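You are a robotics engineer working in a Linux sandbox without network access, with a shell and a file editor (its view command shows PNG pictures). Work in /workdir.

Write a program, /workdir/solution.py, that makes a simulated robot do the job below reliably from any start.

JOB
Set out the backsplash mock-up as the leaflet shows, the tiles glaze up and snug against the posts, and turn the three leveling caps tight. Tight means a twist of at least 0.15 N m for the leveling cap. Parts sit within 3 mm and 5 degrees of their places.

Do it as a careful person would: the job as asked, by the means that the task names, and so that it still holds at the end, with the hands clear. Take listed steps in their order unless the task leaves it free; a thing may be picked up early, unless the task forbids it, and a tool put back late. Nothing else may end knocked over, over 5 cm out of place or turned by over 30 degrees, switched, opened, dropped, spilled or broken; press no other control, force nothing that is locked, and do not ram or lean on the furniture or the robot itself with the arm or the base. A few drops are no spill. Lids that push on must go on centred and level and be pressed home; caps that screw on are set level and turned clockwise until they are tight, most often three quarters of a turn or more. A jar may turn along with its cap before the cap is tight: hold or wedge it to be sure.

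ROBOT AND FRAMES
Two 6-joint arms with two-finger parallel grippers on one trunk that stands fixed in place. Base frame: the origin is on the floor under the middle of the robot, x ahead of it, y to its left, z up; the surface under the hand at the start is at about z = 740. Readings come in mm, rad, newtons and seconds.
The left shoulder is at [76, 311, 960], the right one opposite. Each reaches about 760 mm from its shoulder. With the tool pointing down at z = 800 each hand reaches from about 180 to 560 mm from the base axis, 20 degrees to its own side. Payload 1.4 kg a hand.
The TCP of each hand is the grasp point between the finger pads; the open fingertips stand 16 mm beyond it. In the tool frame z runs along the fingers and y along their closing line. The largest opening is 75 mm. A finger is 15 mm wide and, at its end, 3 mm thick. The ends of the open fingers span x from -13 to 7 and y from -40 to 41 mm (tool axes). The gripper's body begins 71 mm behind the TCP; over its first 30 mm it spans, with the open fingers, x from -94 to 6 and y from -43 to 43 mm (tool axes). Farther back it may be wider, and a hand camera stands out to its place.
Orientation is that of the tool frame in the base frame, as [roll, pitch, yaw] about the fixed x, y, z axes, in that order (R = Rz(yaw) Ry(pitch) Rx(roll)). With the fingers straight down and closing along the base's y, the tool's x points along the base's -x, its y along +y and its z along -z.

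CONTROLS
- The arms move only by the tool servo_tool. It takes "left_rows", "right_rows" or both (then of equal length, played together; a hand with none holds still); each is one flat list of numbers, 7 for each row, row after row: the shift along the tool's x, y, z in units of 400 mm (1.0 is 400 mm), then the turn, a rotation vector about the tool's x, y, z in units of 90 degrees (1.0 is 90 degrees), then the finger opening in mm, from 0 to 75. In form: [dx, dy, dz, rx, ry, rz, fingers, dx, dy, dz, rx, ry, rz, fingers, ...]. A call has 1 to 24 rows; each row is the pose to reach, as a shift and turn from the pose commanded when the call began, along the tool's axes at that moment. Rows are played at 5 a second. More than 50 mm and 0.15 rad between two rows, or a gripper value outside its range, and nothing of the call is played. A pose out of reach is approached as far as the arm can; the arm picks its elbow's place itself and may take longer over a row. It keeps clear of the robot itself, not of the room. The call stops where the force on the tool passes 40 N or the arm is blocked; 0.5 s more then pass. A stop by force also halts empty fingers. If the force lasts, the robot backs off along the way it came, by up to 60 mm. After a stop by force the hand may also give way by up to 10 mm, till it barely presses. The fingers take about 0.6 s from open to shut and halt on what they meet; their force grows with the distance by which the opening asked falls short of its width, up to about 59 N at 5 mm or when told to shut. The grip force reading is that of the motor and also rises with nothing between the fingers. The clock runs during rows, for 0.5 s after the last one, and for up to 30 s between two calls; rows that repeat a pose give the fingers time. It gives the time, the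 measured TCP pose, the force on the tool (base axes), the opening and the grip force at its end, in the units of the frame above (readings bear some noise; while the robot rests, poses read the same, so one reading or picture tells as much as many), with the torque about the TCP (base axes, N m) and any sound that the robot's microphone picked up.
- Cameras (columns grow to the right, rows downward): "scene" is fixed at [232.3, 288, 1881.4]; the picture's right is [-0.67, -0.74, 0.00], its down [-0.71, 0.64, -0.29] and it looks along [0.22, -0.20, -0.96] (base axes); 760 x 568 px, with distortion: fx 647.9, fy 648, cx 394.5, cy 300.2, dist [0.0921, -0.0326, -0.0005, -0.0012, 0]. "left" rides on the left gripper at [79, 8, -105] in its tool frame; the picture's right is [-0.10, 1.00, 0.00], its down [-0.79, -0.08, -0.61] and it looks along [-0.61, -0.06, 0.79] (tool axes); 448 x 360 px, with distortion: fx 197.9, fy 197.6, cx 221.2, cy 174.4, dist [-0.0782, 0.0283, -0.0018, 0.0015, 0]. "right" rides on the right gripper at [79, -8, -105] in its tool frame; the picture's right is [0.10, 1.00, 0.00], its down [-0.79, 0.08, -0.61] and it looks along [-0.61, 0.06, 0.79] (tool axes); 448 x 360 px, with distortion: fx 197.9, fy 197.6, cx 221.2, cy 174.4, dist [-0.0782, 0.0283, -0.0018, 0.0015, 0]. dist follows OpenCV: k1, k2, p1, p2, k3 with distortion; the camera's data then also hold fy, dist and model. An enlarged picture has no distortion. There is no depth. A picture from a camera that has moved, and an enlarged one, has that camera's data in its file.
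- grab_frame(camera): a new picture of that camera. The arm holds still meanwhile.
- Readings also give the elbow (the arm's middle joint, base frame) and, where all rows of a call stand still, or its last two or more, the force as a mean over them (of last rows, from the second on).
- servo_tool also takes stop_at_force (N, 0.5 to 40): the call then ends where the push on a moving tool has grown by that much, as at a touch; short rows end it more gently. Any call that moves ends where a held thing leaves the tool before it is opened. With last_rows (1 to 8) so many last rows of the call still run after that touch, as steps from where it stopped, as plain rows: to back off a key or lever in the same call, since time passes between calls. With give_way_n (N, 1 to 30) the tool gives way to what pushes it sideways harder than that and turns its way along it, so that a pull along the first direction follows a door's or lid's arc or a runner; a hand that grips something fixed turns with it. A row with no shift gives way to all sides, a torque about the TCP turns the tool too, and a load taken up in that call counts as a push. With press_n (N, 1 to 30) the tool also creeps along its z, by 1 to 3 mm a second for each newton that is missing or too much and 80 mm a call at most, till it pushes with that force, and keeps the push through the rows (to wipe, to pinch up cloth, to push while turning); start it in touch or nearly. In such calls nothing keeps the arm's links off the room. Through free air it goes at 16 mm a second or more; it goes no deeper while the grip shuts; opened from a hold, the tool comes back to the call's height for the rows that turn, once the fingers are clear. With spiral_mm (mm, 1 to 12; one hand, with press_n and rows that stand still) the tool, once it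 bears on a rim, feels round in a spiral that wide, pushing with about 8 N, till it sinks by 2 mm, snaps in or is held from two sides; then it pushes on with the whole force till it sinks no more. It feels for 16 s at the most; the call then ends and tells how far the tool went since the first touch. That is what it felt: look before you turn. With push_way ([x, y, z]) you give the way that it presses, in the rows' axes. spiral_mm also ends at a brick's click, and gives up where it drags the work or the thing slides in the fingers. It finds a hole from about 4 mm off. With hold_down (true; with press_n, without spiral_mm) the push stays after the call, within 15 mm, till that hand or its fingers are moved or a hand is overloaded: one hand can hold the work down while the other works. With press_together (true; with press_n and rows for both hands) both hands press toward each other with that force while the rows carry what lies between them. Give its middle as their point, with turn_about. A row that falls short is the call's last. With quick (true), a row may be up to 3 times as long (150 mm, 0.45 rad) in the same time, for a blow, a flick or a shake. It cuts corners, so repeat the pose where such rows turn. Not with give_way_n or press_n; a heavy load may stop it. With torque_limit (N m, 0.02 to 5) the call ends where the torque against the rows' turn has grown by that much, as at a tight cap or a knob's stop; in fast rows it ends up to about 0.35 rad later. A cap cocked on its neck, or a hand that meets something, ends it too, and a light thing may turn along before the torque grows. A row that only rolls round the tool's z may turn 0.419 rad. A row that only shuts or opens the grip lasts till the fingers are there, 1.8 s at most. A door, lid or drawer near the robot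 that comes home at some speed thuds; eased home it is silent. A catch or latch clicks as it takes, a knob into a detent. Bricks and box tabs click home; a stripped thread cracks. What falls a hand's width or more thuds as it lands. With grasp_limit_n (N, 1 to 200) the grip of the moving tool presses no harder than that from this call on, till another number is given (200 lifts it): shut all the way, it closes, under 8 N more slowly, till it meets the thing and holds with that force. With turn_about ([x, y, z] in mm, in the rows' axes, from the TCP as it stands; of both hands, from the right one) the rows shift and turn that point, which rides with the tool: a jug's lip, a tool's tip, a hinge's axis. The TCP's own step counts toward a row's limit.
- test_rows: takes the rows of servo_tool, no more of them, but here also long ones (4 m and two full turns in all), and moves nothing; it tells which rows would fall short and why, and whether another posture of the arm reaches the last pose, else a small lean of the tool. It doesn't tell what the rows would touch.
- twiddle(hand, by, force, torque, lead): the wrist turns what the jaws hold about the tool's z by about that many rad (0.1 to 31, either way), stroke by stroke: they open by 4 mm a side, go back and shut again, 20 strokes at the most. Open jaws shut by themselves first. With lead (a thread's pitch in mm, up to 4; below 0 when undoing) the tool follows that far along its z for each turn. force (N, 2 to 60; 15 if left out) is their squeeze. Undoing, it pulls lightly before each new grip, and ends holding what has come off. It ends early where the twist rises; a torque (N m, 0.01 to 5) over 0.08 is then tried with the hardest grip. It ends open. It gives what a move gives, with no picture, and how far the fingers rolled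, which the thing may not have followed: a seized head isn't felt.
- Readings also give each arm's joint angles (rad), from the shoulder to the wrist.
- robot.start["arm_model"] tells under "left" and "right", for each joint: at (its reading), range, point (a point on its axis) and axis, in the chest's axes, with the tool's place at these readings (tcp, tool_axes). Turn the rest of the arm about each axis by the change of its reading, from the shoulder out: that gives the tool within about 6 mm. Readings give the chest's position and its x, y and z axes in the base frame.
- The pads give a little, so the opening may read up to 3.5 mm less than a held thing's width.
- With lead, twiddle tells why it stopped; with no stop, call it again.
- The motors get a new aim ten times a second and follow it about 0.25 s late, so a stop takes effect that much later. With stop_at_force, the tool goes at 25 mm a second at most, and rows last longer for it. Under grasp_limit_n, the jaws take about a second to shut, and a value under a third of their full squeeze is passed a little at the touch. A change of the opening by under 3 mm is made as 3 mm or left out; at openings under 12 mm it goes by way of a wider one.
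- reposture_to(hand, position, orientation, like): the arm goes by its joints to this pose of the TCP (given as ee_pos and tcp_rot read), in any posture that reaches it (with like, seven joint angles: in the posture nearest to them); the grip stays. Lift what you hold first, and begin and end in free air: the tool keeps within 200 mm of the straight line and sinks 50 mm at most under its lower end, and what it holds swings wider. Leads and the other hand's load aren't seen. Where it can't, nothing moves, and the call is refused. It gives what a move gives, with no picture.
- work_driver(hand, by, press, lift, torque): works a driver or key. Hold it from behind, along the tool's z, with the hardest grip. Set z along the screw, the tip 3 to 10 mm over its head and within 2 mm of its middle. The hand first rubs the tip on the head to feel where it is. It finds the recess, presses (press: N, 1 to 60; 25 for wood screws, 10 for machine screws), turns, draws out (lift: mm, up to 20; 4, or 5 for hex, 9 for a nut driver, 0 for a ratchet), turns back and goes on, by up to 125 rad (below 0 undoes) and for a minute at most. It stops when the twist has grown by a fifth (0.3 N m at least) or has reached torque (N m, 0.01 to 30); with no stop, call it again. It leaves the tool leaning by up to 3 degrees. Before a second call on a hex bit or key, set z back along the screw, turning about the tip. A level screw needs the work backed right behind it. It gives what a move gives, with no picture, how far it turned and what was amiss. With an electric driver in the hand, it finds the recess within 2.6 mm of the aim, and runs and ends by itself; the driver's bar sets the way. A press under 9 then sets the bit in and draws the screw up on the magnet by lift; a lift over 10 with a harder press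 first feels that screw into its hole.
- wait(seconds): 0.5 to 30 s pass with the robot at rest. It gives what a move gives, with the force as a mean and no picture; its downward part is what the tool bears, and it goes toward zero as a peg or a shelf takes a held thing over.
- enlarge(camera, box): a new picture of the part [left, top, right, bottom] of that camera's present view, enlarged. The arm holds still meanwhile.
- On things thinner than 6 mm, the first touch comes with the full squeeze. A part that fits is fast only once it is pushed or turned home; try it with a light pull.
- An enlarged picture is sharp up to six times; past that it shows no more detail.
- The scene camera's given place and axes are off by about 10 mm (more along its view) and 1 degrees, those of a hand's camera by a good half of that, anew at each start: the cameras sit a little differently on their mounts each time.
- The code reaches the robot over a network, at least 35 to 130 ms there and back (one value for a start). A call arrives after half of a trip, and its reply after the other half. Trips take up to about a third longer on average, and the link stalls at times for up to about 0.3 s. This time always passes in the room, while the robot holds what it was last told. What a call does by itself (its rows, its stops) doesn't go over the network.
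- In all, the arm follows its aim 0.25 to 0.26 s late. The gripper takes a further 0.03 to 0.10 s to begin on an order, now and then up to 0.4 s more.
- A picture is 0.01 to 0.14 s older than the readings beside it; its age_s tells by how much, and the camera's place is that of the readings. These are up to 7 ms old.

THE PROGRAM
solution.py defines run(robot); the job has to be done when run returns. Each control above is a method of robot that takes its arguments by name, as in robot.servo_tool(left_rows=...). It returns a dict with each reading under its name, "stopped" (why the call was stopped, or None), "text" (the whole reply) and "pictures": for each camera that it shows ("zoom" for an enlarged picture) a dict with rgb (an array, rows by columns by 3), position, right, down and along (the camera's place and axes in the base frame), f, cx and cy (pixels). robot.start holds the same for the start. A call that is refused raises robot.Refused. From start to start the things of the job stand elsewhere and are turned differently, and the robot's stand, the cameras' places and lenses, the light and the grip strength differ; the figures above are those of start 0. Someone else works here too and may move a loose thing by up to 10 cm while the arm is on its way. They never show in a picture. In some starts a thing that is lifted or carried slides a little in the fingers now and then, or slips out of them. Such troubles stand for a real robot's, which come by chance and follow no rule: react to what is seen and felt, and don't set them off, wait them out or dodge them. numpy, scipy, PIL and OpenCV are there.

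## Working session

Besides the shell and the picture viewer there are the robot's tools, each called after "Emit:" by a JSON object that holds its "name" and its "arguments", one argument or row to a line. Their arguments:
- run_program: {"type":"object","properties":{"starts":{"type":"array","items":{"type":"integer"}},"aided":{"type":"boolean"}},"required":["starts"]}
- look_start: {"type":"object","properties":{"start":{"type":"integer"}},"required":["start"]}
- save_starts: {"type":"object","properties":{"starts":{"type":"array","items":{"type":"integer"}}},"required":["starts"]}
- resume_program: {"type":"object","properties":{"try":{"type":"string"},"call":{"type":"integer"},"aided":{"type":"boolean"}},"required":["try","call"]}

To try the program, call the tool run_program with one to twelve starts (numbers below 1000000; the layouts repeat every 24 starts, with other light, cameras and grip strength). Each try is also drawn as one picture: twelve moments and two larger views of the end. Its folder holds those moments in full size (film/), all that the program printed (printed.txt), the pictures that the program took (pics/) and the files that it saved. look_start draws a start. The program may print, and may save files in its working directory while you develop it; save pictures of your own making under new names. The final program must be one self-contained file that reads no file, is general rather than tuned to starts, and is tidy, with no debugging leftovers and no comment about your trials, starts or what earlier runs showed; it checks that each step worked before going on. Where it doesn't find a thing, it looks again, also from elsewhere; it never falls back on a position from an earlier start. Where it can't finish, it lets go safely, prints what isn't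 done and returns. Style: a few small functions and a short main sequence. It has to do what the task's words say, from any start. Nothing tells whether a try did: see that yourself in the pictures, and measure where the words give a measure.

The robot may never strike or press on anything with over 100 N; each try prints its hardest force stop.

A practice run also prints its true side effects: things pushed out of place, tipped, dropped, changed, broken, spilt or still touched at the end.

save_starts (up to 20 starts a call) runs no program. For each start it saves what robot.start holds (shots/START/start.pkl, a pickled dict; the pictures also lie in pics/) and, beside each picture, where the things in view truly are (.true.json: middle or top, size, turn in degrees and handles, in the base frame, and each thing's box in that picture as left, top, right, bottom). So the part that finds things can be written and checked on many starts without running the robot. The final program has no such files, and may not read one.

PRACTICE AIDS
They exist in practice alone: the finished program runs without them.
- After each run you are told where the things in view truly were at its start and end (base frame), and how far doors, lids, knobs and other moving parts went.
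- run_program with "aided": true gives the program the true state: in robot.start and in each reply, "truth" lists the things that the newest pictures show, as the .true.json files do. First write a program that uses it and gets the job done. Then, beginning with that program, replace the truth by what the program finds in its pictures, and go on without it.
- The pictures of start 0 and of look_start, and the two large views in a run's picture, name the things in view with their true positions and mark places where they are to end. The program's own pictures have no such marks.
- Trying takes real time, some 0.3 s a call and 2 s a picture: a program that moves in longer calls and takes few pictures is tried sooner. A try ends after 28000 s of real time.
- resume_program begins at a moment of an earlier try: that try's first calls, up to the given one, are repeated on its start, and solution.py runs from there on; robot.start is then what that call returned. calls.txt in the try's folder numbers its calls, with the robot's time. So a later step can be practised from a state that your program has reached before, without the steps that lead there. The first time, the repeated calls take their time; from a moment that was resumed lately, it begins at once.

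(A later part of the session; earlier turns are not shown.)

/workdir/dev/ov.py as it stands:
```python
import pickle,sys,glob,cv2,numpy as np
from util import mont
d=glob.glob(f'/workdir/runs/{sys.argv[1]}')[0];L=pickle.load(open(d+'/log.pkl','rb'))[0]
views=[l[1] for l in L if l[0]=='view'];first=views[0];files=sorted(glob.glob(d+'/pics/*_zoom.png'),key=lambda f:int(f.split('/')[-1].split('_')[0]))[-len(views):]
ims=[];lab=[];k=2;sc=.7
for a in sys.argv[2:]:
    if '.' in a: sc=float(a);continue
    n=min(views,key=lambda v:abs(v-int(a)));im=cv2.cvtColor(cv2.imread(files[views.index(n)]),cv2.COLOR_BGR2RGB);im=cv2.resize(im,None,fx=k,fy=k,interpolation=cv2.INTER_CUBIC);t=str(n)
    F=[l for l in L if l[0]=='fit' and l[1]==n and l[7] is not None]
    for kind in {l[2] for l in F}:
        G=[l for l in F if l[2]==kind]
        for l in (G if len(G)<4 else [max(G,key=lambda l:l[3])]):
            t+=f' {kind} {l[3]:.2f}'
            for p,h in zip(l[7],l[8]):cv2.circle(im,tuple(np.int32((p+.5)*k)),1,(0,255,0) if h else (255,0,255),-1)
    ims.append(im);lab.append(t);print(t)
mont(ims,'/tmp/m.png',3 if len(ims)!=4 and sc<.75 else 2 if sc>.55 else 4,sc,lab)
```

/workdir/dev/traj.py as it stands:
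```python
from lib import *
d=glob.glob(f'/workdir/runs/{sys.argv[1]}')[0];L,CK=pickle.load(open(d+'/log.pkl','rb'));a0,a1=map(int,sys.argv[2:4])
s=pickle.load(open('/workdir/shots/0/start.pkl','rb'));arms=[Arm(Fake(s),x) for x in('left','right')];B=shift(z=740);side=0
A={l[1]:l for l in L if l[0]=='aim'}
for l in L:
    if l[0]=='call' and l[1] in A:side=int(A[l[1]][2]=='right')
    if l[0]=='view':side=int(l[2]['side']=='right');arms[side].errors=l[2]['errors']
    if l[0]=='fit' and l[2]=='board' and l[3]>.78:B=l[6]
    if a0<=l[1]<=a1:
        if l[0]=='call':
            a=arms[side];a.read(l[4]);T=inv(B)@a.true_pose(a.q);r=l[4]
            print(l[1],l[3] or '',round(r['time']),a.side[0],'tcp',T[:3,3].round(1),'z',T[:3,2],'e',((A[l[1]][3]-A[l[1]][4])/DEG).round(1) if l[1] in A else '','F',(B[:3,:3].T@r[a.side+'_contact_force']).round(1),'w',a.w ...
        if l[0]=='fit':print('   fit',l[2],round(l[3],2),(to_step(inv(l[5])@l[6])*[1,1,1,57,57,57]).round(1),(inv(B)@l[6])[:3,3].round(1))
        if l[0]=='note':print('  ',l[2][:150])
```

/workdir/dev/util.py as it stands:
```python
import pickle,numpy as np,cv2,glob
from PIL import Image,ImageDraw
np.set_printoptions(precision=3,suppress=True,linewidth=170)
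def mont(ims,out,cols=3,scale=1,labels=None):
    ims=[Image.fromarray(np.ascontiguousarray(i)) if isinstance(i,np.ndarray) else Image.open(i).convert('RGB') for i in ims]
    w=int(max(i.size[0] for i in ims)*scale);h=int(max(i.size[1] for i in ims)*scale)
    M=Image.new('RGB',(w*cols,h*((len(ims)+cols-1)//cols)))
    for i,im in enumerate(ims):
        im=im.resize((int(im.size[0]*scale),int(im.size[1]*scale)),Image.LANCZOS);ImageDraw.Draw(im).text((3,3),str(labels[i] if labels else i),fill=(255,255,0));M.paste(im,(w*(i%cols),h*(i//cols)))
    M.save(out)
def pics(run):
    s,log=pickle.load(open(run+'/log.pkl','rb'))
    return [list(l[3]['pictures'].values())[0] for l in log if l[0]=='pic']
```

```bash
cd /workdir/dev; python3 traj.py 027_start0 522 560 | cut -c1-150 | sed -e 's/F \[[^]]*\]//'; python3 ov.py 027_start0 523 524 533 557 .7
```

```text
522  993 l tcp [ -1.7 -58.8  46.1] z [ 0.1  -0.   -0.99] e [-0.3 -0.1 -0.2  0.3  0.4 -0.6]  w 13.2 q [-0.68  0.87 -0.32  0.99 -0.09 
   fit trim 0.88 [-0.  -0.6  0.6  0.  -0.1 -0.4] [ -1.2 -58.5  23.8]
   fit board 0.93 [-0.   0.2  0.3  0.  -0.  -0. ] [0. 0. 0.]
   [524 t993] grasp [   2.2    0.6   22.2 -179.8   -0.6    8.8]
525  995 l tcp [  0.4 -60.3  34.8] z [ 0.1  -0.   -0.99] e [-0.1 -0.2  0.1  0.1  0.4 -0.3]  w 13.2 q [-0.68  0.88 -0.3   0.96 -0.08 
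   fit board 0.9 [ 0.2  0.1  0.6  0.  -0.1 -0.1] [-0.  0.  0.]
527  996 l tcp [  0.4 -60.6  33.8] z [ 0.1 -0.  -1. ] e [-0.1 -0.3  0.2 -0.3 -0.  -0.1]  w 13.2 q [-0.68  0.88 -0.3   0.96 -0.09  1.
528  998 l tcp [  0.3 -60.4  34. ] z [ 0.1 -0.  -1. ] e [-0.2 -0.3  0.2 -0.3 -0.  -0.2]  w 13.2 q [-0.68  0.88 -0.3   0.96 -0.09  1.
529  999 l tcp [  0.9 -60.3  33.8] z [ 0.1   0.   -0.99] e [-0.1 -0.1 -0.2  0.4 -0.2  0.2]  w 13.2 q [-0.68  0.88 -0.3   0.95 -0.08 
530  1001 l tcp [  0.8 -60.7  32.7] z [ 0.1  -0.   -0.99] e [-0.1  1.6 -0.   0.2 -0.1  0.2]  w 13.2 q [-0.68  0.88 -0.3   0.95 -0.08
531  1003 l tcp [  0.6 -60.6  32.7] z [ 0.1  -0.   -0.99] e [-0.1  1.9 -0.   0.2 -0.1  0.2]  w 13.2 q [-0.68  0.88 -0.3   0.95 -0.08  1
532  1004 l tcp [  0.4 -60.2  32.9] z [ 0.1  -0.01 -1.  ] e [-0.2  1.7  0.6 -0.3 -0.1  0.1]  w 13.2 q [-0.68  0.89 -0.31  0.96 -0.09  1
   [532 t1004] lower_into -0.64 [  0.1 -59.6  10.6] [-0.4  0.   0.1]
   [533 t1004] calls 9 true-me [ 1.1  0.4 -0.6 -0.1  0. ] [[774.0, 785.0]] e [-0.2  1.7  0.6 -0.3 -0.1  0.1]
534  1007 l tcp [ -0.4 -60.3  40.9] z [ 0.1 -0.  -1. ] e [-0.2 -0.5 -0.   0.3  0.2 -0. ]  w 13.2 q [-0.68  0.87 -0.31  0.98 -0.08  1
   fit trim 0.89 [-0.  -0.   0.4  0.   0.1 -0.2] [ -0.4 -59.7  19. ]
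   fit board 0.98 [-0.3 -0.2 -0.6 -0.   0.   0.1] [0. 0. 0.]
537  1009 l tcp [ -0.9 -62.2  34.3] z [ 0.1 -0.  -1. ] e [-0.1  0.2 -0.8  0.4  0.3 -0.3]  w 13.2 q [-0.68  0.87 -0.28  0.95 -0.08  1
   fit board 0.97 [-0.1 -0.3 -0.  -0.  -0.  -0. ] [0. 0. 0.]
539  1010 l tcp [ -0.1 -60.   34.3] z [ 0.11  0.01 -0.99] e [-0.2  0.3 -0.4 -0.1  0.1  0.1]  w 13.2 q [-0.68  0.87 -0.28  0.94 -0.09
540  1012 l tcp [  1.  -60.5  34. ] z [ 0.11  0.01 -0.99] e [-0.1  0.3 -0.4 -0.2 -0.1  0. ]  w 13.2 q [-0.68  0.87 -0.28  0.94 -0.09
541  1013 l tcp [  2.5 -58.1  35.5] z [ 0.11  0.01 -0.99] e [-0.1  0.3 -0.1  0.1 -0.1  0.1]  w 13.2 q [-0.68  0.87 -0.29  0.94 -0.08
542  1014 l tcp [  2.2 -58.3  35.5] z [ 0.11  0.01 -0.99] e [-0.1  0.3 -0.   0.2 -0.1 -0.1]  w 13.2 q [-0.68  0.87 -0.29  0.94 -0.08
543  1015 l tcp [  1.9 -59.3  35. ] z [ 0.11  0.01 -0.99] e [-0.1  0.2 -0.1  0.2 -0.1  0. ]  w 13.2 q [-0.68  0.87 -0.29  0.94 -0.08
544  1017 l tcp [  2.  -59.6  33.1] z [ 0.11  0.01 -0.99] e [ 0.   1.9 -0.3  0.4 -0.2  0. ]  w 13.2 q [-0.69  0.88 -0.28  0.93 -0.08
545  1019 l tcp [  1.7 -59.6  33.1] z [ 0.11  0.01 -0.99] e [-0.1  1.9 -0.1  0.3 -0.1 -0. ]  w 13.2 q [-0.69  0.88 -0.29  0.94 -0.08
546  1021 l tcp [  1.7 -59.5  33. ] z [ 0.1   0.01 -0.99] e [-0.   2.  -0.1  0.2 -0.2 -0. ]  w 13.2 q [-0.69  0.88 -0.29  0.94 -0.08
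   [546 t1021] lower_into -1.05 [  1.5 -58.5  11.1] [ 0.4 -0.4 -0.1]
   [547 t1021] calls 11 true-me [ 0.6  0.4 -1.1  0.1  1. ] [[774.0, 785.0]] e [-0.   2.  -0.1  0.2 -0.2 -0. ]
548  1023 l tcp [  0.5 -60.1  41.9] z [ 0.1   0.   -0.99] e [-0.1 -0.  -0.5  0.9  0.3 -0.2]  w 13.2 q [-0.68  0.86 -0.3   0.97 -0.08
   fit trim 0.87 [-0.  -0.   0.3  0.   0.1 -0.1] [  0.7 -59.4  20.2]
   fit board 0.93 [ 0.3  0.2  0.2  0.  -0.1 -0. ] [0. 0. 0.]
551  1025 l tcp [ -0.4 -60.9  33.3] z [ 0.1  0.  -1. ] e [-0.1 -0.1 -0.4  0.4  0.2 -0.2]  w 13.2 q [-0.68  0.88 -0.29  0.95 -0.08  1
552  1027 l tcp [  1.1 -60.2  34. ] z [ 0.1  0.  -1. ] e [-0.  -0.2 -0.1  0.4  0.2 -0.1]  w 13.2 q [-0.69  0.88 -0.3   0.95 -0.08  1
   fit board 0.98 [ 0.  -0.2 -0.2 -0.   0.  -0.1] [0. 0. 0.]
554  1029 l tcp [  0.5 -59.8  33. ] z [ 0.1  0.  -1. ] e [-0.1  1.7  0.1  0.3  0.2 -0.1]  w 13.2 q [-0.68  0.88 -0.3   0.95 -0.08  1
555  1031 l tcp [  0.6 -59.9  33. ] z [ 0.1  0.  -1. ] e [-0.1  1.9  0.2  0.2  0.1 -0.1]  w 13.2 q [-0.68  0.88 -0.3   0.95 -0.08  1
556  1033 l tcp [  0.6 -59.7  33. ] z [ 0.1 -0.  -1. ] e [-0.1  2.   0.4  0.   0.2 -0.2]  w 13.2 q [-0.68  0.89 -0.3   0.96 -0.08  1
   [556 t1033] lower_into -1.30 [  0.5 -59.   11.3] [-0.1 -0.  -0. ]
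   [557 t1033] calls 7 true-me [ 0.7 -0.1 -1.3  0.   0. ] [[774.0, 785.0]] e [-0.1  2.   0.4  0.   0.2 -0.2]
558  1035 l tcp [ -0.7 -61.4  42. ] z [ 0.1  0.  -1. ] e [-0.2  0.2 -0.8  0.7  0.3 -0.1]  w 13.2 q [-0.68  0.86 -0.29  0.97 -0.08  1
   fit trim 0.91 [-0.  -0.   0.1  0.   0.1  0. ] [ -0.5 -60.8  20.4]
   fit board 0.97 [-0.1 -0.3 -0.3 -0.   0.   0. ] [ 0.  0. -0.]
523 trim 0.88
524 board 0.93
533
557
```

```bash
cd /workdir/dev; ls; wc -l src/*; cat build.py; cat dbg.py
```

```text
build.py
cal009.pkl
cal_006_start0.pkl
cal_006_start25.pkl
dbg.py
e1.py
e2.py
e3.py
e4.py
e5.py
jt.py
kin0.py
lib.py
log.py
m1.py
m10.py
m2.py
m3.py
m4.py
m5.py
m6.py
m7.py
m8.py
m9.py
mont.py
notes.py
ov.py
p1.py
p2.py
p3.py
p4.py
p5.py
p6.py
p7.py
p8.py
p9.py
src
src_v17
src_v20
t1.py
t10.py
t11.py
t12.py
t13.py
t14.py
t15.py
t16.py
t17.py
t18.py
t19.py
t2.py
t20.py
t21.py
t22.py
t23.py
t24.py
t25.py
t26.py
t27.py
t28.py
t29.py
t3.py
t30.py
t4.py
t5.py
t6.py
t7.py
t8.py
t9.py
traj.py
util.py
v0.py
   81 src/10_geo.py
  134 src/20_shapes.py
  234 src/30_arm.py
  190 src/40_vision.py
   83 src/42_map.py
   36 src/44_calib.py
  223 src/50_bench.py
  230 src/60_plan.py
  238 src/70_skills.py
   27 src/80_job.py
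 1476 total
import sys,glob,pickle,base64,zlib
src=''.join(open(f).read() for f in sorted(glob.glob('/workdir/dev/src/*.py')))
for f in sys.argv[1:]:
    if f.startswith('ck='):
        CKS={}
        for x in f[3:].split(','):
            r,n=x.split(':');ck=pickle.load(open(f'/workdir/runs/{r}/log.pkl','rb'))[1][n];print('resume',r,'at call',ck[0]);CKS[x]=ck
        src+='\n\nCKS=pickle.loads(zlib.decompress(base64.b64decode(%r)))\n'%base64.b64encode(zlib.compress(pickle.dumps(CKS)))
    else: src+='\n\n'+open('/workdir/dev/'+f).read()
open('/workdir/solution.py','w').write(src.rstrip()+'\n')
import pickle,copy,traceback,base64,zlib
np.set_printoptions(precision=1,suppress=True,linewidth=190)
LOG=[];CK={};LIMIT=[1800]
class Proxy:
    def __init__(s,r,n=0): s.r=r;s.start=dict(r.start,pictures={'left':dict(f=198,cx=222,cy=177),'right':dict(f=198,cx=222,cy=177),**r.start.get('pictures',{})});s.Refused=r.Refused;s.n=n;s.t=0;s.truth=r.start.get('truth')
    def __getattr__(s,k):
        def f(**a):
            if s.t>LIMIT[0]:raise SystemError('time limit')
            rep=getattr(s.r,k)(**a);s.n+=1;s.t=rep.get('time',s.t);s.truth=rep.get('truth',s.truth)
            if k!='enlarge':LOG.append(('call',s.n,k,{x:y for x,y in a.items() if 'rows' not in x},{x:y for x,y in rep.items() if x not in('pictures','truth')}))
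            elif 'truth' in rep:LOG.append(('truth',s.n,rep['truth']))
            return rep
        return f
P=[None]
_vi=View.__init__
def _view(s,arm,*a,**k):
    _vi(s,arm,*a,**k);s.n=P[0].n;LOG.append(('view',s.n,dict(side=arm.side,q=s.q,sense=s.sense,width=s.width,f=s.f,centre=s.centre,errors=arm.errors)))
View.__init__=_view
_fi=Fit.__init__
def _fit(s,view,kind,guess,*a,**k):
    _fi(s,view,kind,guess,*a,**k)
    if kind!='board' or s.score>.5:LOG.append(('fit',view.n,kind,s.score,s.seen,guess,s.pose,np.float32(view.pixels(carry(s.seen,s.points))) if s.score else None,getattr(s,'hits',None)))
Fit.__init__=_fit
_pl=Arm.play
def _play(s,aims,*a,**k):
    r=_pl(s,aims,*a,**k);LOG.append(('aim',P[0].n,s.side,s.aim,s.q,s.sense));return r
Arm.play=_play
def note(*a):
    t=' '.join(f'{x:.2f}' if isinstance(x,float) else str(x) for x in a);LOG.append(('note',P[0].n,f'[{P[0].n} t{P[0].t:.0f}] {t}'))
def st(p): return to_step(p)*[1,1,1,1/DEG,1/DEG,1/DEG]
def checkpoint(b,name):
    CK[name]=(P[0].n,dict(arms=[{k:(b.things.index(v) if k=='held' and v else v) for k,v in vars(a).items() if k not in('robot','reply')} for a in b.arms],top=b.top.corners,
      things=[(t.kind,t.pose,t.solids[0].corners if t.kind=='leaflet' else None,ALL.index(t.slot) if t.slot else None,t.measured) for t in b.things]));CK[name]=pickle.loads(pickle.dumps(CK[name]));note('checkpoint',name)
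ALL=FAR_ROW+NEAR_ROW+SPACERS+[TRIM]+CAPS
def restore(robot,ck):
    n,d=ck;P[0].n=n;b=Bench(robot);b.top=Solid(d['top'])
    for k,p,c,s,m in d['things']:
        t=Thing(k,p,None if c is None else [Solid(c)]);t.slot=None if s is None else ALL[s];t.measured=m;b.things.append(t)
    b.board=b.things[0]
    for a,x in zip(b.arms,d['arms']):
        vars(a).update(x)
        if a.held is not None:a.held=b.things[a.held]
    return b
def harness(robot,f):
    P[0]=Proxy(robot)
    try: f(P[0])
    except Exception: note(traceback.format_exc());print(traceback.format_exc()[-120:])
    pickle.dump((LOG,CK),open('log.pkl','wb'));print('calls',P[0].n,'t',P[0].t)
def resumed(robot):
    def d(ck): return sum(np.abs(Arm(robot,a['side']).q-a['q']).sum() for a in ck[1]['arms'])
    ck=min(CKS.values(),key=d);b=restore(robot,ck);note('resumed',d(ck));return b
def traced(name,show):
    f=globals()[name]
    def g(*a,**k):
        r=f(*a,**k);note(name,*show(r,*a));return r
    globals()[name]=g
def true_of(b,t):
    T=P[0].truth or [];N={'teal tile':'teal sub','cream tile':'cream sub','half tile':'half','spacer':'spacer','trim':'trim','cap':'cap'}[t.kind]
    B=[x for x in T if 'board' in x['name']];C=[x for x in T if N in x['name']]
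    if not B or not C:return None
    B=shift(*B[0]['centre'][:2],764)@turn(Z,B[0]['yaw']*DEG);me=inv(b.board.pose)@t.pose
    x=min(C,key=lambda x:norm((inv(B)@shift(*x['centre']))[:2,3]-me[:2,3]));p=inv(B)@shift(*x['centre'])@turn(Z,x['yaw']*DEG)
    return np.array([*(p-me)[:2,3],x['foot_top_z'][0]-764-me[2,3],((yaw_of(p)-yaw_of(me))/DEG+90*(t.kind=='spacer')+90)%180-90,x['tilt']])
traced('pick',lambda r,b,p:(p.thing.kind,p.arm.side[0],'c',float(p.cost),'lean',round(np.degrees(np.arccos(-p.grasp[2,2]))),'stage' if p.spot is not None else '','w',p.arm.width,st(p.arm.grasp@p.grasp)))
traced('drag',lambda r,b,p:(p.thing.kind,p.arm.side[0],'to',p.spot[:2,3],'got',p.thing.place[:2]))
traced('inspect',lambda r,b,t:(t.slot.kind,t.slot.seat[:2,3].round(),r,'true-me',true_of(b,t)))
_ex=Bench.examine
def _examine(b,t):
    was=t.pose;r=_ex(b,t);d=st(inv(was)@t.pose)
    if not r or norm(d[:2])>6 or (abs(d[5])>3 and 'tile' in t.kind and abs(abs(d[5])-90)>4):note('examine',t.kind,r,t.place[:2],'vs exp',d[[0,1,5]])
    return r
Bench.examine=_examine
_la=Bench.look_again
def _look(b):
    n=len(b.things);_la(b);note('look_again',[(t.kind,t.place[:2].round()) for t in b.things[n:]])
Bench.look_again=_look

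import builtins
def print(*a):
    if a and str(a[0]).startswith('Trying'):note('TROUBLE',*a[1:])
    else:builtins.print(*a)
traced('push_home',lambda r,b,t:())
traced('find_joint',lambda r,*a:(r,))
traced('lower_into',lambda r,b,a,*k:(float(r),(inv(b.board.pose)@a.pose@a.grasp)[:3,3],st(inv(b.board.pose)@a.pose@a.grasp@inv(a.grasp)@inv(k[0]())@b.board.pose)[3:]))
_mh=Bench.measure_held
def _held(b,a):
    g=a.grasp;r=_mh(b,a);d=st(inv(g)@a.grasp)
    if not r or abs(d).max()>1.5:note('held',r,d)
    return r
Bench.measure_held=_held
```

```bash
cd /workdir/dev; cat src/10_geo.py src/20_shapes.py src/30_arm.py
```

```text
"""Sets out the backsplash mock-up: two rows of tiles, spacers, edge trim and three leveling caps.

Lengths are in mm, poses are 4x4 matrices.  The hand cameras find the parts by colour and measure
them by fitting their edges.  Every such fit also refines a model of each arm's errors, so that
moves can be planned in the true frame of the table.
"""
from collections import namedtuple

import cv2
import numpy as np
from numpy.linalg import inv, norm
from scipy.ndimage import gaussian_filter1d, maximum_filter1d, minimum_filter
from scipy.spatial import ConvexHull
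from scipy.spatial.transform import Rotation

DEG = np.pi / 180
X, Y, Z = 0, 1, 2
UP = np.array([0.0, 0.0, 1.0])


class Trouble(Exception):
    """A step did not work out."""


# ---------------------------------------------------------------- poses (all work on stacks)

def shift(x=0.0, y=0.0, z=0.0):
    place = np.stack(np.broadcast_arrays(x, y, z), -1)
    pose = np.tile(np.eye(4), place.shape[:-1] + (1, 1))
    pose[..., :3, 3] = place
    return pose


def turn(axis, angle):
    i, j = (axis + 1) % 3, (axis + 2) % 3
    pose = np.tile(np.eye(4), np.shape(angle) + (1, 1))
    pose[..., i, i] = pose[..., j, j] = np.cos(angle)
    pose[..., j, i], pose[..., i, j] = np.sin(angle), -np.sin(angle)
    return pose


def to_pose(step):
    """The pose of a shift and a rotation vector."""
    step = np.array(step, float)
    pose = shift(step[..., 0], step[..., 1], step[..., 2])
    pose[..., :3, :3] = Rotation.from_rotvec(step[..., 3:].reshape(-1, 3)).as_matrix().reshape(pose[..., :3, :3].shape)
    return pose


def to_step(pose):
    spin = Rotation.from_matrix(pose[..., :3, :3].reshape(-1, 3, 3)).as_rotvec()
    return np.concatenate([pose[..., :3, 3], spin.reshape(pose.shape[:-2] + (3,))], -1)


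def carry(pose, points):
    """Points given in the frame `pose`, in the outer frame."""
    return np.asarray(points, float) @ np.swapaxes(pose[..., :3, :3], -1, -2) + pose[..., None, :3, 3]


def yaw_of(pose):
    return np.arctan2(pose[..., 1, 0], pose[..., 0, 0])


def flat(pose, z):
    """The level pose at height z that is nearest to `pose`."""
    return shift(pose[..., 0, 3], pose[..., 1, 3], z) @ turn(Z, yaw_of(pose))


def straight(start, end):
    """Poses along the straight way from start to end."""
    step = to_step(inv(start) @ end)
    count = int(norm(step[:3]) / 10 + norm(step[3:]) / 0.1) + 2
    return start @ to_pose(np.arange(1, count + 1)[:, None] / count * step)


def grid(*axes):
    return [values.ravel() for values in np.meshgrid(*axes, indexing='ij')]


DOWN = turn(Y, np.pi)


# ---------------------------------------------------------------- shapes

class Solid:
    """A convex body with its faces and edges."""

    def __init__(self, corners):
        self.corners = np.array(corners, float)
        hull = ConvexHull(self.corners)
        self.faces = np.unique(hull.equations.round(6), axis=0)
        edges = []
        for i, (triangle, neighbours) in enumerate(zip(hull.simplices, hull.neighbors)):
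            for k, j in enumerate(neighbours):
                normals = hull.equations[[i, j], :3]
                if i < j and normals[0] @ normals[1] < 0.9999:
                    edges.append(np.vstack([self.corners[np.delete(triangle, k)], normals]))
        self.edges = np.array(edges)

    def depth(self, points):
        """How far inside the points lie; negative outside."""
        return -(points @ self.faces[:, :3].T + self.faces[:, 3]).max(-1)

    def hides(self, points, eye, margin):
        """Whether the solid, grown by the margin, is in the way from each point to the eye."""
        start = points @ self.faces[:, :3].T + self.faces[:, 3] - margin
        rate = (eye - points) @ self.faces[:, :3].T + 1e-9
        cross = -start / rate
        return np.where(rate < 0, cross, 0).max(1).clip(0) < np.where(rate > 0, cross, 1).min(1)


def box(x, y, z):
    return Solid(np.transpose(grid(x, y, z)))


def lathe(rings, x=0.0, y=0.0, sides=16):
    """A round body from (radius, height) pairs."""
    angles = np.arange(sides) * 2 * np.pi / sides
    return Solid([(x + r * np.cos(a), y + r * np.sin(a), z) for r, z in rings for a in angles])


TABLE, BOARD_TOP, TILE_THICK = 740.0, 764.0, 10.0
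POSTS, PINS, PIN_Y = (-104.0, 0.0, 104.0), (-165.0, 165.0), -60.0
POST_HEIGHT, PIN_HEIGHT, BLADE = 34.0, 10.0, 8.3

# The board's origin is the middle of its top; that of a part is the middle of its underside.
SHAPES = {
    'board': [box((-185, 185), (-80, 80), (-24, 0))]
    + [box((x - 11, x + 11), (-1.8, 1.8), (0, 9)) for x in POSTS]
    + [box((x - 1.8, x + 1.8), (1.8, 12), (0, 9)) for x in POSTS]
    + [lathe([(3.8, 12), (3.8, 32), (2.5, POST_HEIGHT)], x, sides=12) for x in POSTS]
    + [lathe([(3, 0), (3, 8.5), (1.8, PIN_HEIGHT)], x, PIN_Y, sides=12) for x in PINS],
    'teal tile': [box((-50, 50), (-25, 25), (0, TILE_THICK))],
    'cream tile': [box((-50, 50), (-25, 25), (0, TILE_THICK))],
    'half tile': [box((-24, 24), (-25, 25), (0, TILE_THICK))],
    'trim': [box((-174, 174), (-7, 7), (0, 11))],
    'spacer': [box((-8.7, 8.7), (-1.3, 1.3), (0, BLADE)), box((-9.8, 9.8), (-9.8, 9.8), (BLADE, 10.5)),
               box((-8.2, 8.2), (-5.6, 5.6), (10.5, 24.6))],
    'cap': [lathe([(18.2, 0), (18.2, 2.8), (13.5, 11)], sides=24),
            lathe([(14.2, 11), (13.8, 24), (12.9, 32.5), (11.7, 35)], sides=24)],
    'block': [box((-50, 50), (-23, 23), (0, 20)), box((-12, 12), (-45, 45), (0, 7))],
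}
NARROWEST = {'teal tile': 40, 'cream tile': 40, 'half tile': 38, 'trim': 7, 'spacer': 6, 'cap': 16}
WEIGHTS = {'teal tile': 1.1, 'cream tile': 1.1, 'half tile': 0.53, 'trim': 0.6, 'spacer': 0.0, 'cap': 0.1}
PRINTED_LINES = np.array([[(-172, 0, 0), (172, 0, 0)], [(-172, 52, 0), (172, 52, 0)],
                          [(-154, -46, 0), (-154, 66, 0)], [(154, -46, 0), (154, 66, 0)]], float)

# A finger's cross-sections: tool z, tool x of the back edge, thickness.  Its front edge is at x = 7.
FINGER = np.array([(16, -5, 2.5), (-11, -33, 7.0), (-40, -64, 16.0), (-58, -105, 23.0), (-70, -105, 23.0)])
FRONT, TIP = 7.0, 16.0
FINGER_EDGES = np.array([(x, y, z) for z, back, thick in np.linspace(FINGER[0], FINGER[1], 28)
                         for x in (back, FRONT) for y in (-thick, thick)])
HAND_BODY = [box((-96, 7), (-48, 48), (-92, -66)), box((-95, -15), (-30, 30), (-150, -92))]
CAMERA_BODY = box((70, 103), (-22, 22), (-138, -105))
HAND_CORNERS = np.vstack([solid.corners for solid in HAND_BODY + [CAMERA_BODY]])


def finger_solids(opening):
    return [Solid([(x, side * (opening / 2 + y), z) for z, back, thick in FINGER[i:i + 2]
                   for x in (back, FRONT) for y in (0, thick)])
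            for side in (-1, 1) for i in range(len(FINGER) - 1)]


def hand_points(opening):
    """Points on the outside of the hand, in the tool frame."""
    points = [solid.corners + 4 * np.sign(solid.corners - solid.corners.mean(0)) for solid in HAND_BODY + [CAMERA_BODY]]
    points += [(corners[:, None] + corners[None]).reshape(-1, 3) / 2 for corners in points]
    for z in (16, 12, 7, 1, -6, -14, -24, -34, -46, -58):
        back, thick = (np.interp(-z, -FINGER[:, 0], column) for column in FINGER[:, 1:].T)
        across = np.linspace(back, FRONT, int((FRONT - back) / (6 if z > -20 else 14)) + 2)
        sides = np.outer((-1, 1), opening / 2 + np.array([0, thick])).ravel()
        points.append(np.transpose(grid(across, sides, [z])))
    return np.unique(np.vstack(points), axis=0)


class Thing:
    """A thing on the table, where it was last seen."""

    def __init__(self, kind, pose, solids=None):
        self.kind, self.pose, self.solids = kind, pose, solids or SHAPES[kind]
        self.corners = np.vstack([solid.corners for solid in self.solids])
        self.slot, self.measured = None, False

    @property
    def place(self):
        return self.pose[:3, 3]

    @property
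    def points(self):
        """Its corners, and more points along its length."""
        shares = np.linspace(-1, 1, int(self.corners[:, 0].max() / 10) + 1)[1:-1]
        return np.vstack([self.corners] + [self.corners * (share, 1, 1) for share in shares])


class Relief:
    """The height of the table and of the things on it, millimetre by millimetre."""

    ORIGIN, SIZE = np.array([100, -800]), np.array([800, 1600])

    def __init__(self, things):
        heights = np.full(self.SIZE[::-1], TABLE, np.float32)
        for corners in sorted((carry(thing.pose, solid.corners) for thing in things for solid in thing.solids),
                              key=lambda corners: corners[:, 2].max()):
            hull = cv2.convexHull(np.int32((corners[:, :2] - self.ORIGIN).round()))
            cv2.fillConvexPoly(heights, hull, float(corners[:, 2].max()))
        self.grown = {0: heights}

    def clearance(self, points, margin):
        """How far each set of points lies above all that is within the margin of it, sideways."""
        if margin not in self.grown:
            shape = cv2.MORPH_ELLIPSE if margin < 12 else cv2.MORPH_RECT
            self.grown[margin] = cv2.dilate(self.grown[0], cv2.getStructuringElement(shape, (2 * margin + 1,) * 2))
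        cells = np.clip(points[..., :2] - self.ORIGIN + 0.5, 0, self.SIZE - 1).astype(int)
        return (points[..., 2] - self.grown[margin][cells[..., 1], cells[..., 0]]).min(-1)


# ---------------------------------------------------------------- the arms

LINKS = [shift(), shift(x=20), shift(z=264), shift(245, 0, 60), shift(x=74), shift()]
AXES = (Z, Y, Y, Y, Z, X)
FLANGE = shift(166.2, 0, -44) @ turn(Y, 90 * DEG)
LOWEST = np.array([-2.4, -0.5, -1.15, -1.49, -1.49, -2.01])
HIGHEST = np.array([2.4, 1.9, 1.35, 1.49, 1.49, 2.01])
STIFF_ELBOW = -0.7
FRICTION = np.array([0.27, 0.47, 0.58, 0.47, 0.48, 0.48]) * DEG
FRICTION_PER_LOAD = np.array([0, 0.052, 0, 0, 0, 0]) * DEG
PAYLOAD_SHARE = np.array([0, 0.2, 0.2, 1, 1, 1])
NIMBLENESS = np.array([0, 0, 0, 0.6, 2, 2]) * DEG
PLAY = 0.125 * DEG
STIFFNESS = np.array([80, 80, 80, 10, 10, 10])
MASSES = [(1, 1.0, (0, 0, 132)), (2, 1.0, (122, 0, 30)), (3, 0.5, (74, 0, 0)), (5, 1.0, (56, 0, -4))]

# An arm's errors: joint offsets, sag per N m, backlash, the stand's pose and the camera's mount.
OFFSET, SAG, BACKLASH, STAND, MOUNT = (slice(i, i + 6) for i in range(0, 30, 6))
USUAL_ERRORS = np.concatenate([np.zeros(6), np.array([0, 0.05, 0.1, 0.5, 0.5, 0.3]) * DEG,
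                               np.array([0.15, 0.03, 0, 0, 0.1, 0.055]) * DEG, np.zeros(12)])
ERROR_SPREAD = np.concatenate([np.array([2, 1, 1, 3, 2, 3]) * DEG, np.array([1e-3, 0.1, 0.15, 0.4, 0.4, 0.3]) * DEG,
                               np.array([0.06, 0.03, 0.03, 0.04, 0.06, 0.05]) * DEG,
                               [3, 3, 3, DEG, DEG, 0.01 * DEG], [7, 7, 7, 0.7 * DEG, 0.7 * DEG, 0.7 * DEG]])


def link_poses(q):
    poses = [np.eye(4)]
    for i, (link, axis) in enumerate(zip(LINKS, AXES)):
        poses.append(poses[-1] @ link @ turn(axis, q[..., i]))
    return poses[1:]


def gravity_torques(q):
    links = link_poses(q)
    torques = np.zeros(q.shape)
    for link, mass, centre in MASSES:
        for i in range(link + 1):
            lever = carry(links[link], [centre])[..., 0, :] - links[i][..., :3, 3]
            torques[..., i] += (np.cross(lever, (0, 0, -9.81e-3 * mass)) * links[i][..., :3, AXES[i]]).sum(-1)
    return torques


def jacobian(q, point=(0, 0, 12)):
    """For each joint, how fast a point of the tool frame shifts and the tool turns."""
    links = np.array(link_poses(q))
    axes = links[range(6), :3, AXES]
    return np.hstack([np.cross(axes, carry(links[-1] @ FLANGE, [point]) - links[:, :3, 3]), axes])


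def count_rows(path):
    """How many rows the steps between joint positions take at full pace."""
    poses = link_poses(path)[-1] @ FLANGE
    steps = to_step(inv(poses[:-1]) @ poses[1:])
    return np.maximum(norm(steps[:, :3], axis=1) / 30, norm(steps[:, 3:], axis=1) / 0.095)


def senses(sense, path):
    """Where each joint stands within its backlash, from -1 to 1, after each step of a path."""
    found = []
    for step in np.diff(path, axis=0):
        sense = np.clip(sense + step / PLAY, -1, 1)
        found.append(sense)
    return np.array(found)


def joints_for(pose):
    """Inverse kinematics in the arm's own frame; a pose out of reach gives a straight elbow."""
    wrist = pose @ inv(FLANGE)
    swing = np.arctan2(wrist[..., 1, 3], wrist[..., 0, 3])
    wrist = turn(Z, -swing) @ wrist
    pitch = np.arctan2(-wrist[..., 2, 0], wrist[..., 0, 0])
    out, up = wrist[..., 0, 3] - 20 - 74 * np.cos(pitch), wrist[..., 2, 3] + 74 * np.sin(pitch)
    upper, fore = 264, np.hypot(245, 60)
    bend = np.arccos(np.clip((out ** 2 + up ** 2 - upper ** 2 - fore ** 2) / (2 * upper * fore), -1, 1))
    shoulder = np.arctan2(out, up) - np.arctan2(fore * np.sin(bend), upper + fore * np.cos(bend))
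    elbow = bend - np.arctan2(245, 60)
    return np.stack([swing, shoulder, elbow, pitch - shoulder - elbow, np.arcsin(wrist[..., 1, 0].clip(-1, 1)),
                     np.arctan2(-wrist[..., 1, 2], wrist[..., 1, 1])], -1)


def slack(q):
    """How far the joints are from their limits."""
    return np.minimum(q - LOWEST, HIGHEST - q).min(-1)


def body_gap(tools):
    """How far the hand stays from the robot's own stand."""
    points = carry(tools, HAND_CORNERS)
    return np.max([points[..., 0] - 175, np.abs(points[..., 1]) - 540, points[..., 2] - 1020], 0).min(-1)


class Arm:
    """One arm: its readings, the model of its errors, and its moves."""

    def __init__(self, robot, side):
        self.robot, self.side = robot, side
        self.outward = 1 if side == 'left' else -1
        self.base = shift(60, 300 * self.outward, 960)
        self.lens = turn(Z, 5.6 * DEG * self.outward) @ shift(79.6, 0, -105) @ turn(Z, 90 * DEG) @ turn(X, -37.75 * DEG)
        self.parked = np.array([0.9 * self.outward, -0.2, 0.23, 1.3, 0, 0])
        self.errors = USUAL_ERRORS.copy()
        self.sense = np.zeros(6)
        self.opening = 75.0
        self.held = self.grasp = self.q = None
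        self.read(robot.start)
        self.aim = self.q

    def read(self, reply):
        pose = shift(*reply[self.side + '_ee_pos'])
        pose[:3, :3] = Rotation.from_euler('xyz', reply[self.side + '_tcp_rot']).as_matrix()
        q = joints_for(inv(self.base) @ pose)
        self.q, self.sense = q, senses(self.sense, [q if self.q is None else self.q, q])[0]
        self.width = reply[self.side + '_width']
        self.reply = reply

    def true_pose(self, q, sense=0.0, errors=None):
        """Where the tool really is when the joints read q and last moved in the given sense."""
        errors = self.errors if errors is None else errors
        bent = q + errors[..., OFFSET] + errors[..., SAG] * gravity_torques(q) - errors[..., BACKLASH] * sense
        return self.base @ to_pose(errors[..., STAND]) @ link_poses(bent)[-1] @ FLANGE

    @property
    def pose(self):
        return self.true_pose(self.q, self.sense)

    @property
    def is_parked(self):
        return np.abs(self.q - self.parked).max() < 0.1

    @property
    def camera(self):
        """The camera's true pose in the tool frame."""
        return self.lens @ to_pose(self.errors[MOUNT])

    def joints(self, pose):
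        """The readings, backlash aside, at which the tool is truly at `pose`."""
        bent = joints_for(inv(self.base @ to_pose(self.errors[STAND])) @ pose)
        return bent - self.errors[OFFSET] - self.errors[SAG] * gravity_torques(bent)

    def play(self, aims, opening=None, **options):
        """Sends joint aims as rows; tells whether they were played to the end."""
        self.opening = self.opening if opening is None else opening
        aims = np.clip(aims, LOWEST - 0.03, HIGHEST + 0.03)
        for first in range(0, len(aims), 24):
            poses = link_poses(np.vstack([self.aim, aims[first:first + 24]]))[-1] @ FLANGE
            steps = to_step(inv(poses[0]) @ poses[1:]) / np.repeat([400, np.pi / 2], 3)
            rows = np.column_stack([steps, np.full(len(steps), self.opening)])
            self.read(self.robot.servo_tool(**{self.side + '_rows': rows.ravel().tolist()}, **options))
            done = not self.reply['stopped'] and 'out of reach' not in self.reply['text']
            self.aim = aims[first:first + 24][-1] if done else self.q
            self.check_hold()
            if not done:
                return False
        return True

    def check_hold(self):
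        thing = self.held
        if thing and (self.width < NARROWEST[thing.kind] or 'left the tool' in str(self.reply['stopped'])):
            thing.pose, thing.slot, thing.measured, self.held = flat(self.pose @ self.grasp, TABLE), None, False, None
            raise Trouble('the %s is not in the fingers' % thing.kind)

    def lead(self, q, heading=0, force=(0, 0, 0)):
        """How far the aims must be ahead of the joints to move them, bear the load and exert a force."""
        torques = jacobian(q)[:, :3] @ force
        if self.held:
            torques += PAYLOAD_SHARE * jacobian(q, self.grasp[:3, 3])[:, Z] * WEIGHTS[self.held.kind]
        return heading * (FRICTION + FRICTION_PER_LOAD * np.abs(gravity_torques(q))) + torques / 1000 / STIFFNESS

    def follow(self, path, opening=None, pace=1.0, force=(0, 0, 0), relax=True, **options):
        """Moves through joint positions; tells whether nothing stopped it."""
        sense, backlash = self.sense, self.errors[BACKLASH]
        path = np.vstack([self.q - backlash * sense, path])
        rows = count_rows(path) / pace * (1 + 8 * np.maximum(STIFF_ELBOW - path[1:, 2], 0) * min(pace, 1))
        time = np.append(0, np.cumsum(rows + 1e-9))
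        ticks = np.linspace(0, time[-1], int(time[-1]) + 2)
        path = np.column_stack([np.interp(ticks, time, joint) for joint in path.T])
        headings = senses(0, 1.5 * path)
        path += backlash * np.vstack([sense, senses(sense, 2 * path)])
        aims = [q + self.lead(q, heading, force) for q, heading in zip(path[1:], headings)]
        run_up = np.linspace(self.aim, aims[0], int(count_rows(np.array([self.aim, aims[0]]))[0] / max(pace * 1.3, 0.45)) + 2)
        aims = [*run_up[1:-1], *aims, aims[-1], aims[-1]] + [path[-1] + self.lead(path[-1], 0, force)] * relax
        done = self.play(np.array(aims), opening, **options)
        if path[:, 2].min() < STIFF_ELBOW - 0.15:
            self.read(self.robot.wait(seconds=1.2))
        if done:
            self.sense = senses(sense, path + np.linspace(0, self.q - path[-1], len(path)))[-1]
        return done

    def glide(self, *poses, pace=0.3, **options):
        """Moves the tool along straight lines through the poses."""
        starts = (self.pose,) + poses
        return self.follow(np.vstack([self.joints(straight(*ends)) for ends in zip(starts, poses)]), pace=pace, **options)

    def settle_at(self, pose):
        """Glides to a pose in free air, and again if it comes to rest too far off."""
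        for _ in range(3):
            self.glide(pose)
            if np.all(np.abs(self.pose - pose)[:3, 3] < (3.5, 3.5, 1.6)):
                break

    def steer(self, pose, within, frame=np.eye(4)):
        """Aims a dip at a pose, within x, y and degrees in a level frame, by short pushes of the wrist joints."""
        extra = np.zeros((2, 6))
        rest = np.clip(self.aim, *(self.q + self.lead(self.q, side) for side in (-0.5, 0.5)))
        for _ in range(10):
            rates = jacobian(self.q, (0, 0, 0))
            weights = np.zeros((3, 6))
            weights[:2, :3] = frame[:3, :2].T @ (np.eye(3) - np.outer(rates[1, :3] / rates[1, Z], UP))
            weights[2, 5] = 1 / DEG
            weights /= np.array(within)[:, None]
            miss = weights @ np.append((pose - self.pose)[:3, 3], to_step(pose @ inv(self.pose))[3:])
            if np.abs(miss).max() < 1:
                return
            rates = weights @ rates.T * NIMBLENESS
            need = NIMBLENESS * np.linalg.solve(rates.T @ rates + np.eye(6), rates.T @ miss)
            need[np.abs(need) < min(0.08 * DEG, 0.5 * np.abs(need).max())] = 0
            heading, goal = np.sign(need), self.q + need
            side = (np.int32(heading > 0), range(6))
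            rest = np.where(heading, goal + self.lead(goal), rest)
            push = rest + self.lead(goal, heading) - self.lead(goal) + heading * extra[side]
            self.play(np.array([push, push, rest]))
            extra[side] += np.clip(0.8 * heading * (goal - self.q), -0.2 * DEG, 0.25 * DEG)

    def dip(self, depth):
        """Lowers the tool by the shoulder alone, which keeps it best on its course."""
        change = np.eye(6)[1] * depth / -jacobian(self.q)[1, Z]
        aims = np.linspace(self.aim, self.aim + change, int(depth / 2) + 2)
        aims[:, 1] += (self.q + self.lead(self.q, 1) - self.aim)[1]
        self.play(np.vstack([aims, aims[-1]]))

    def grip(self, opening, **options):
        self.play(self.aim[None], opening, **options)
```

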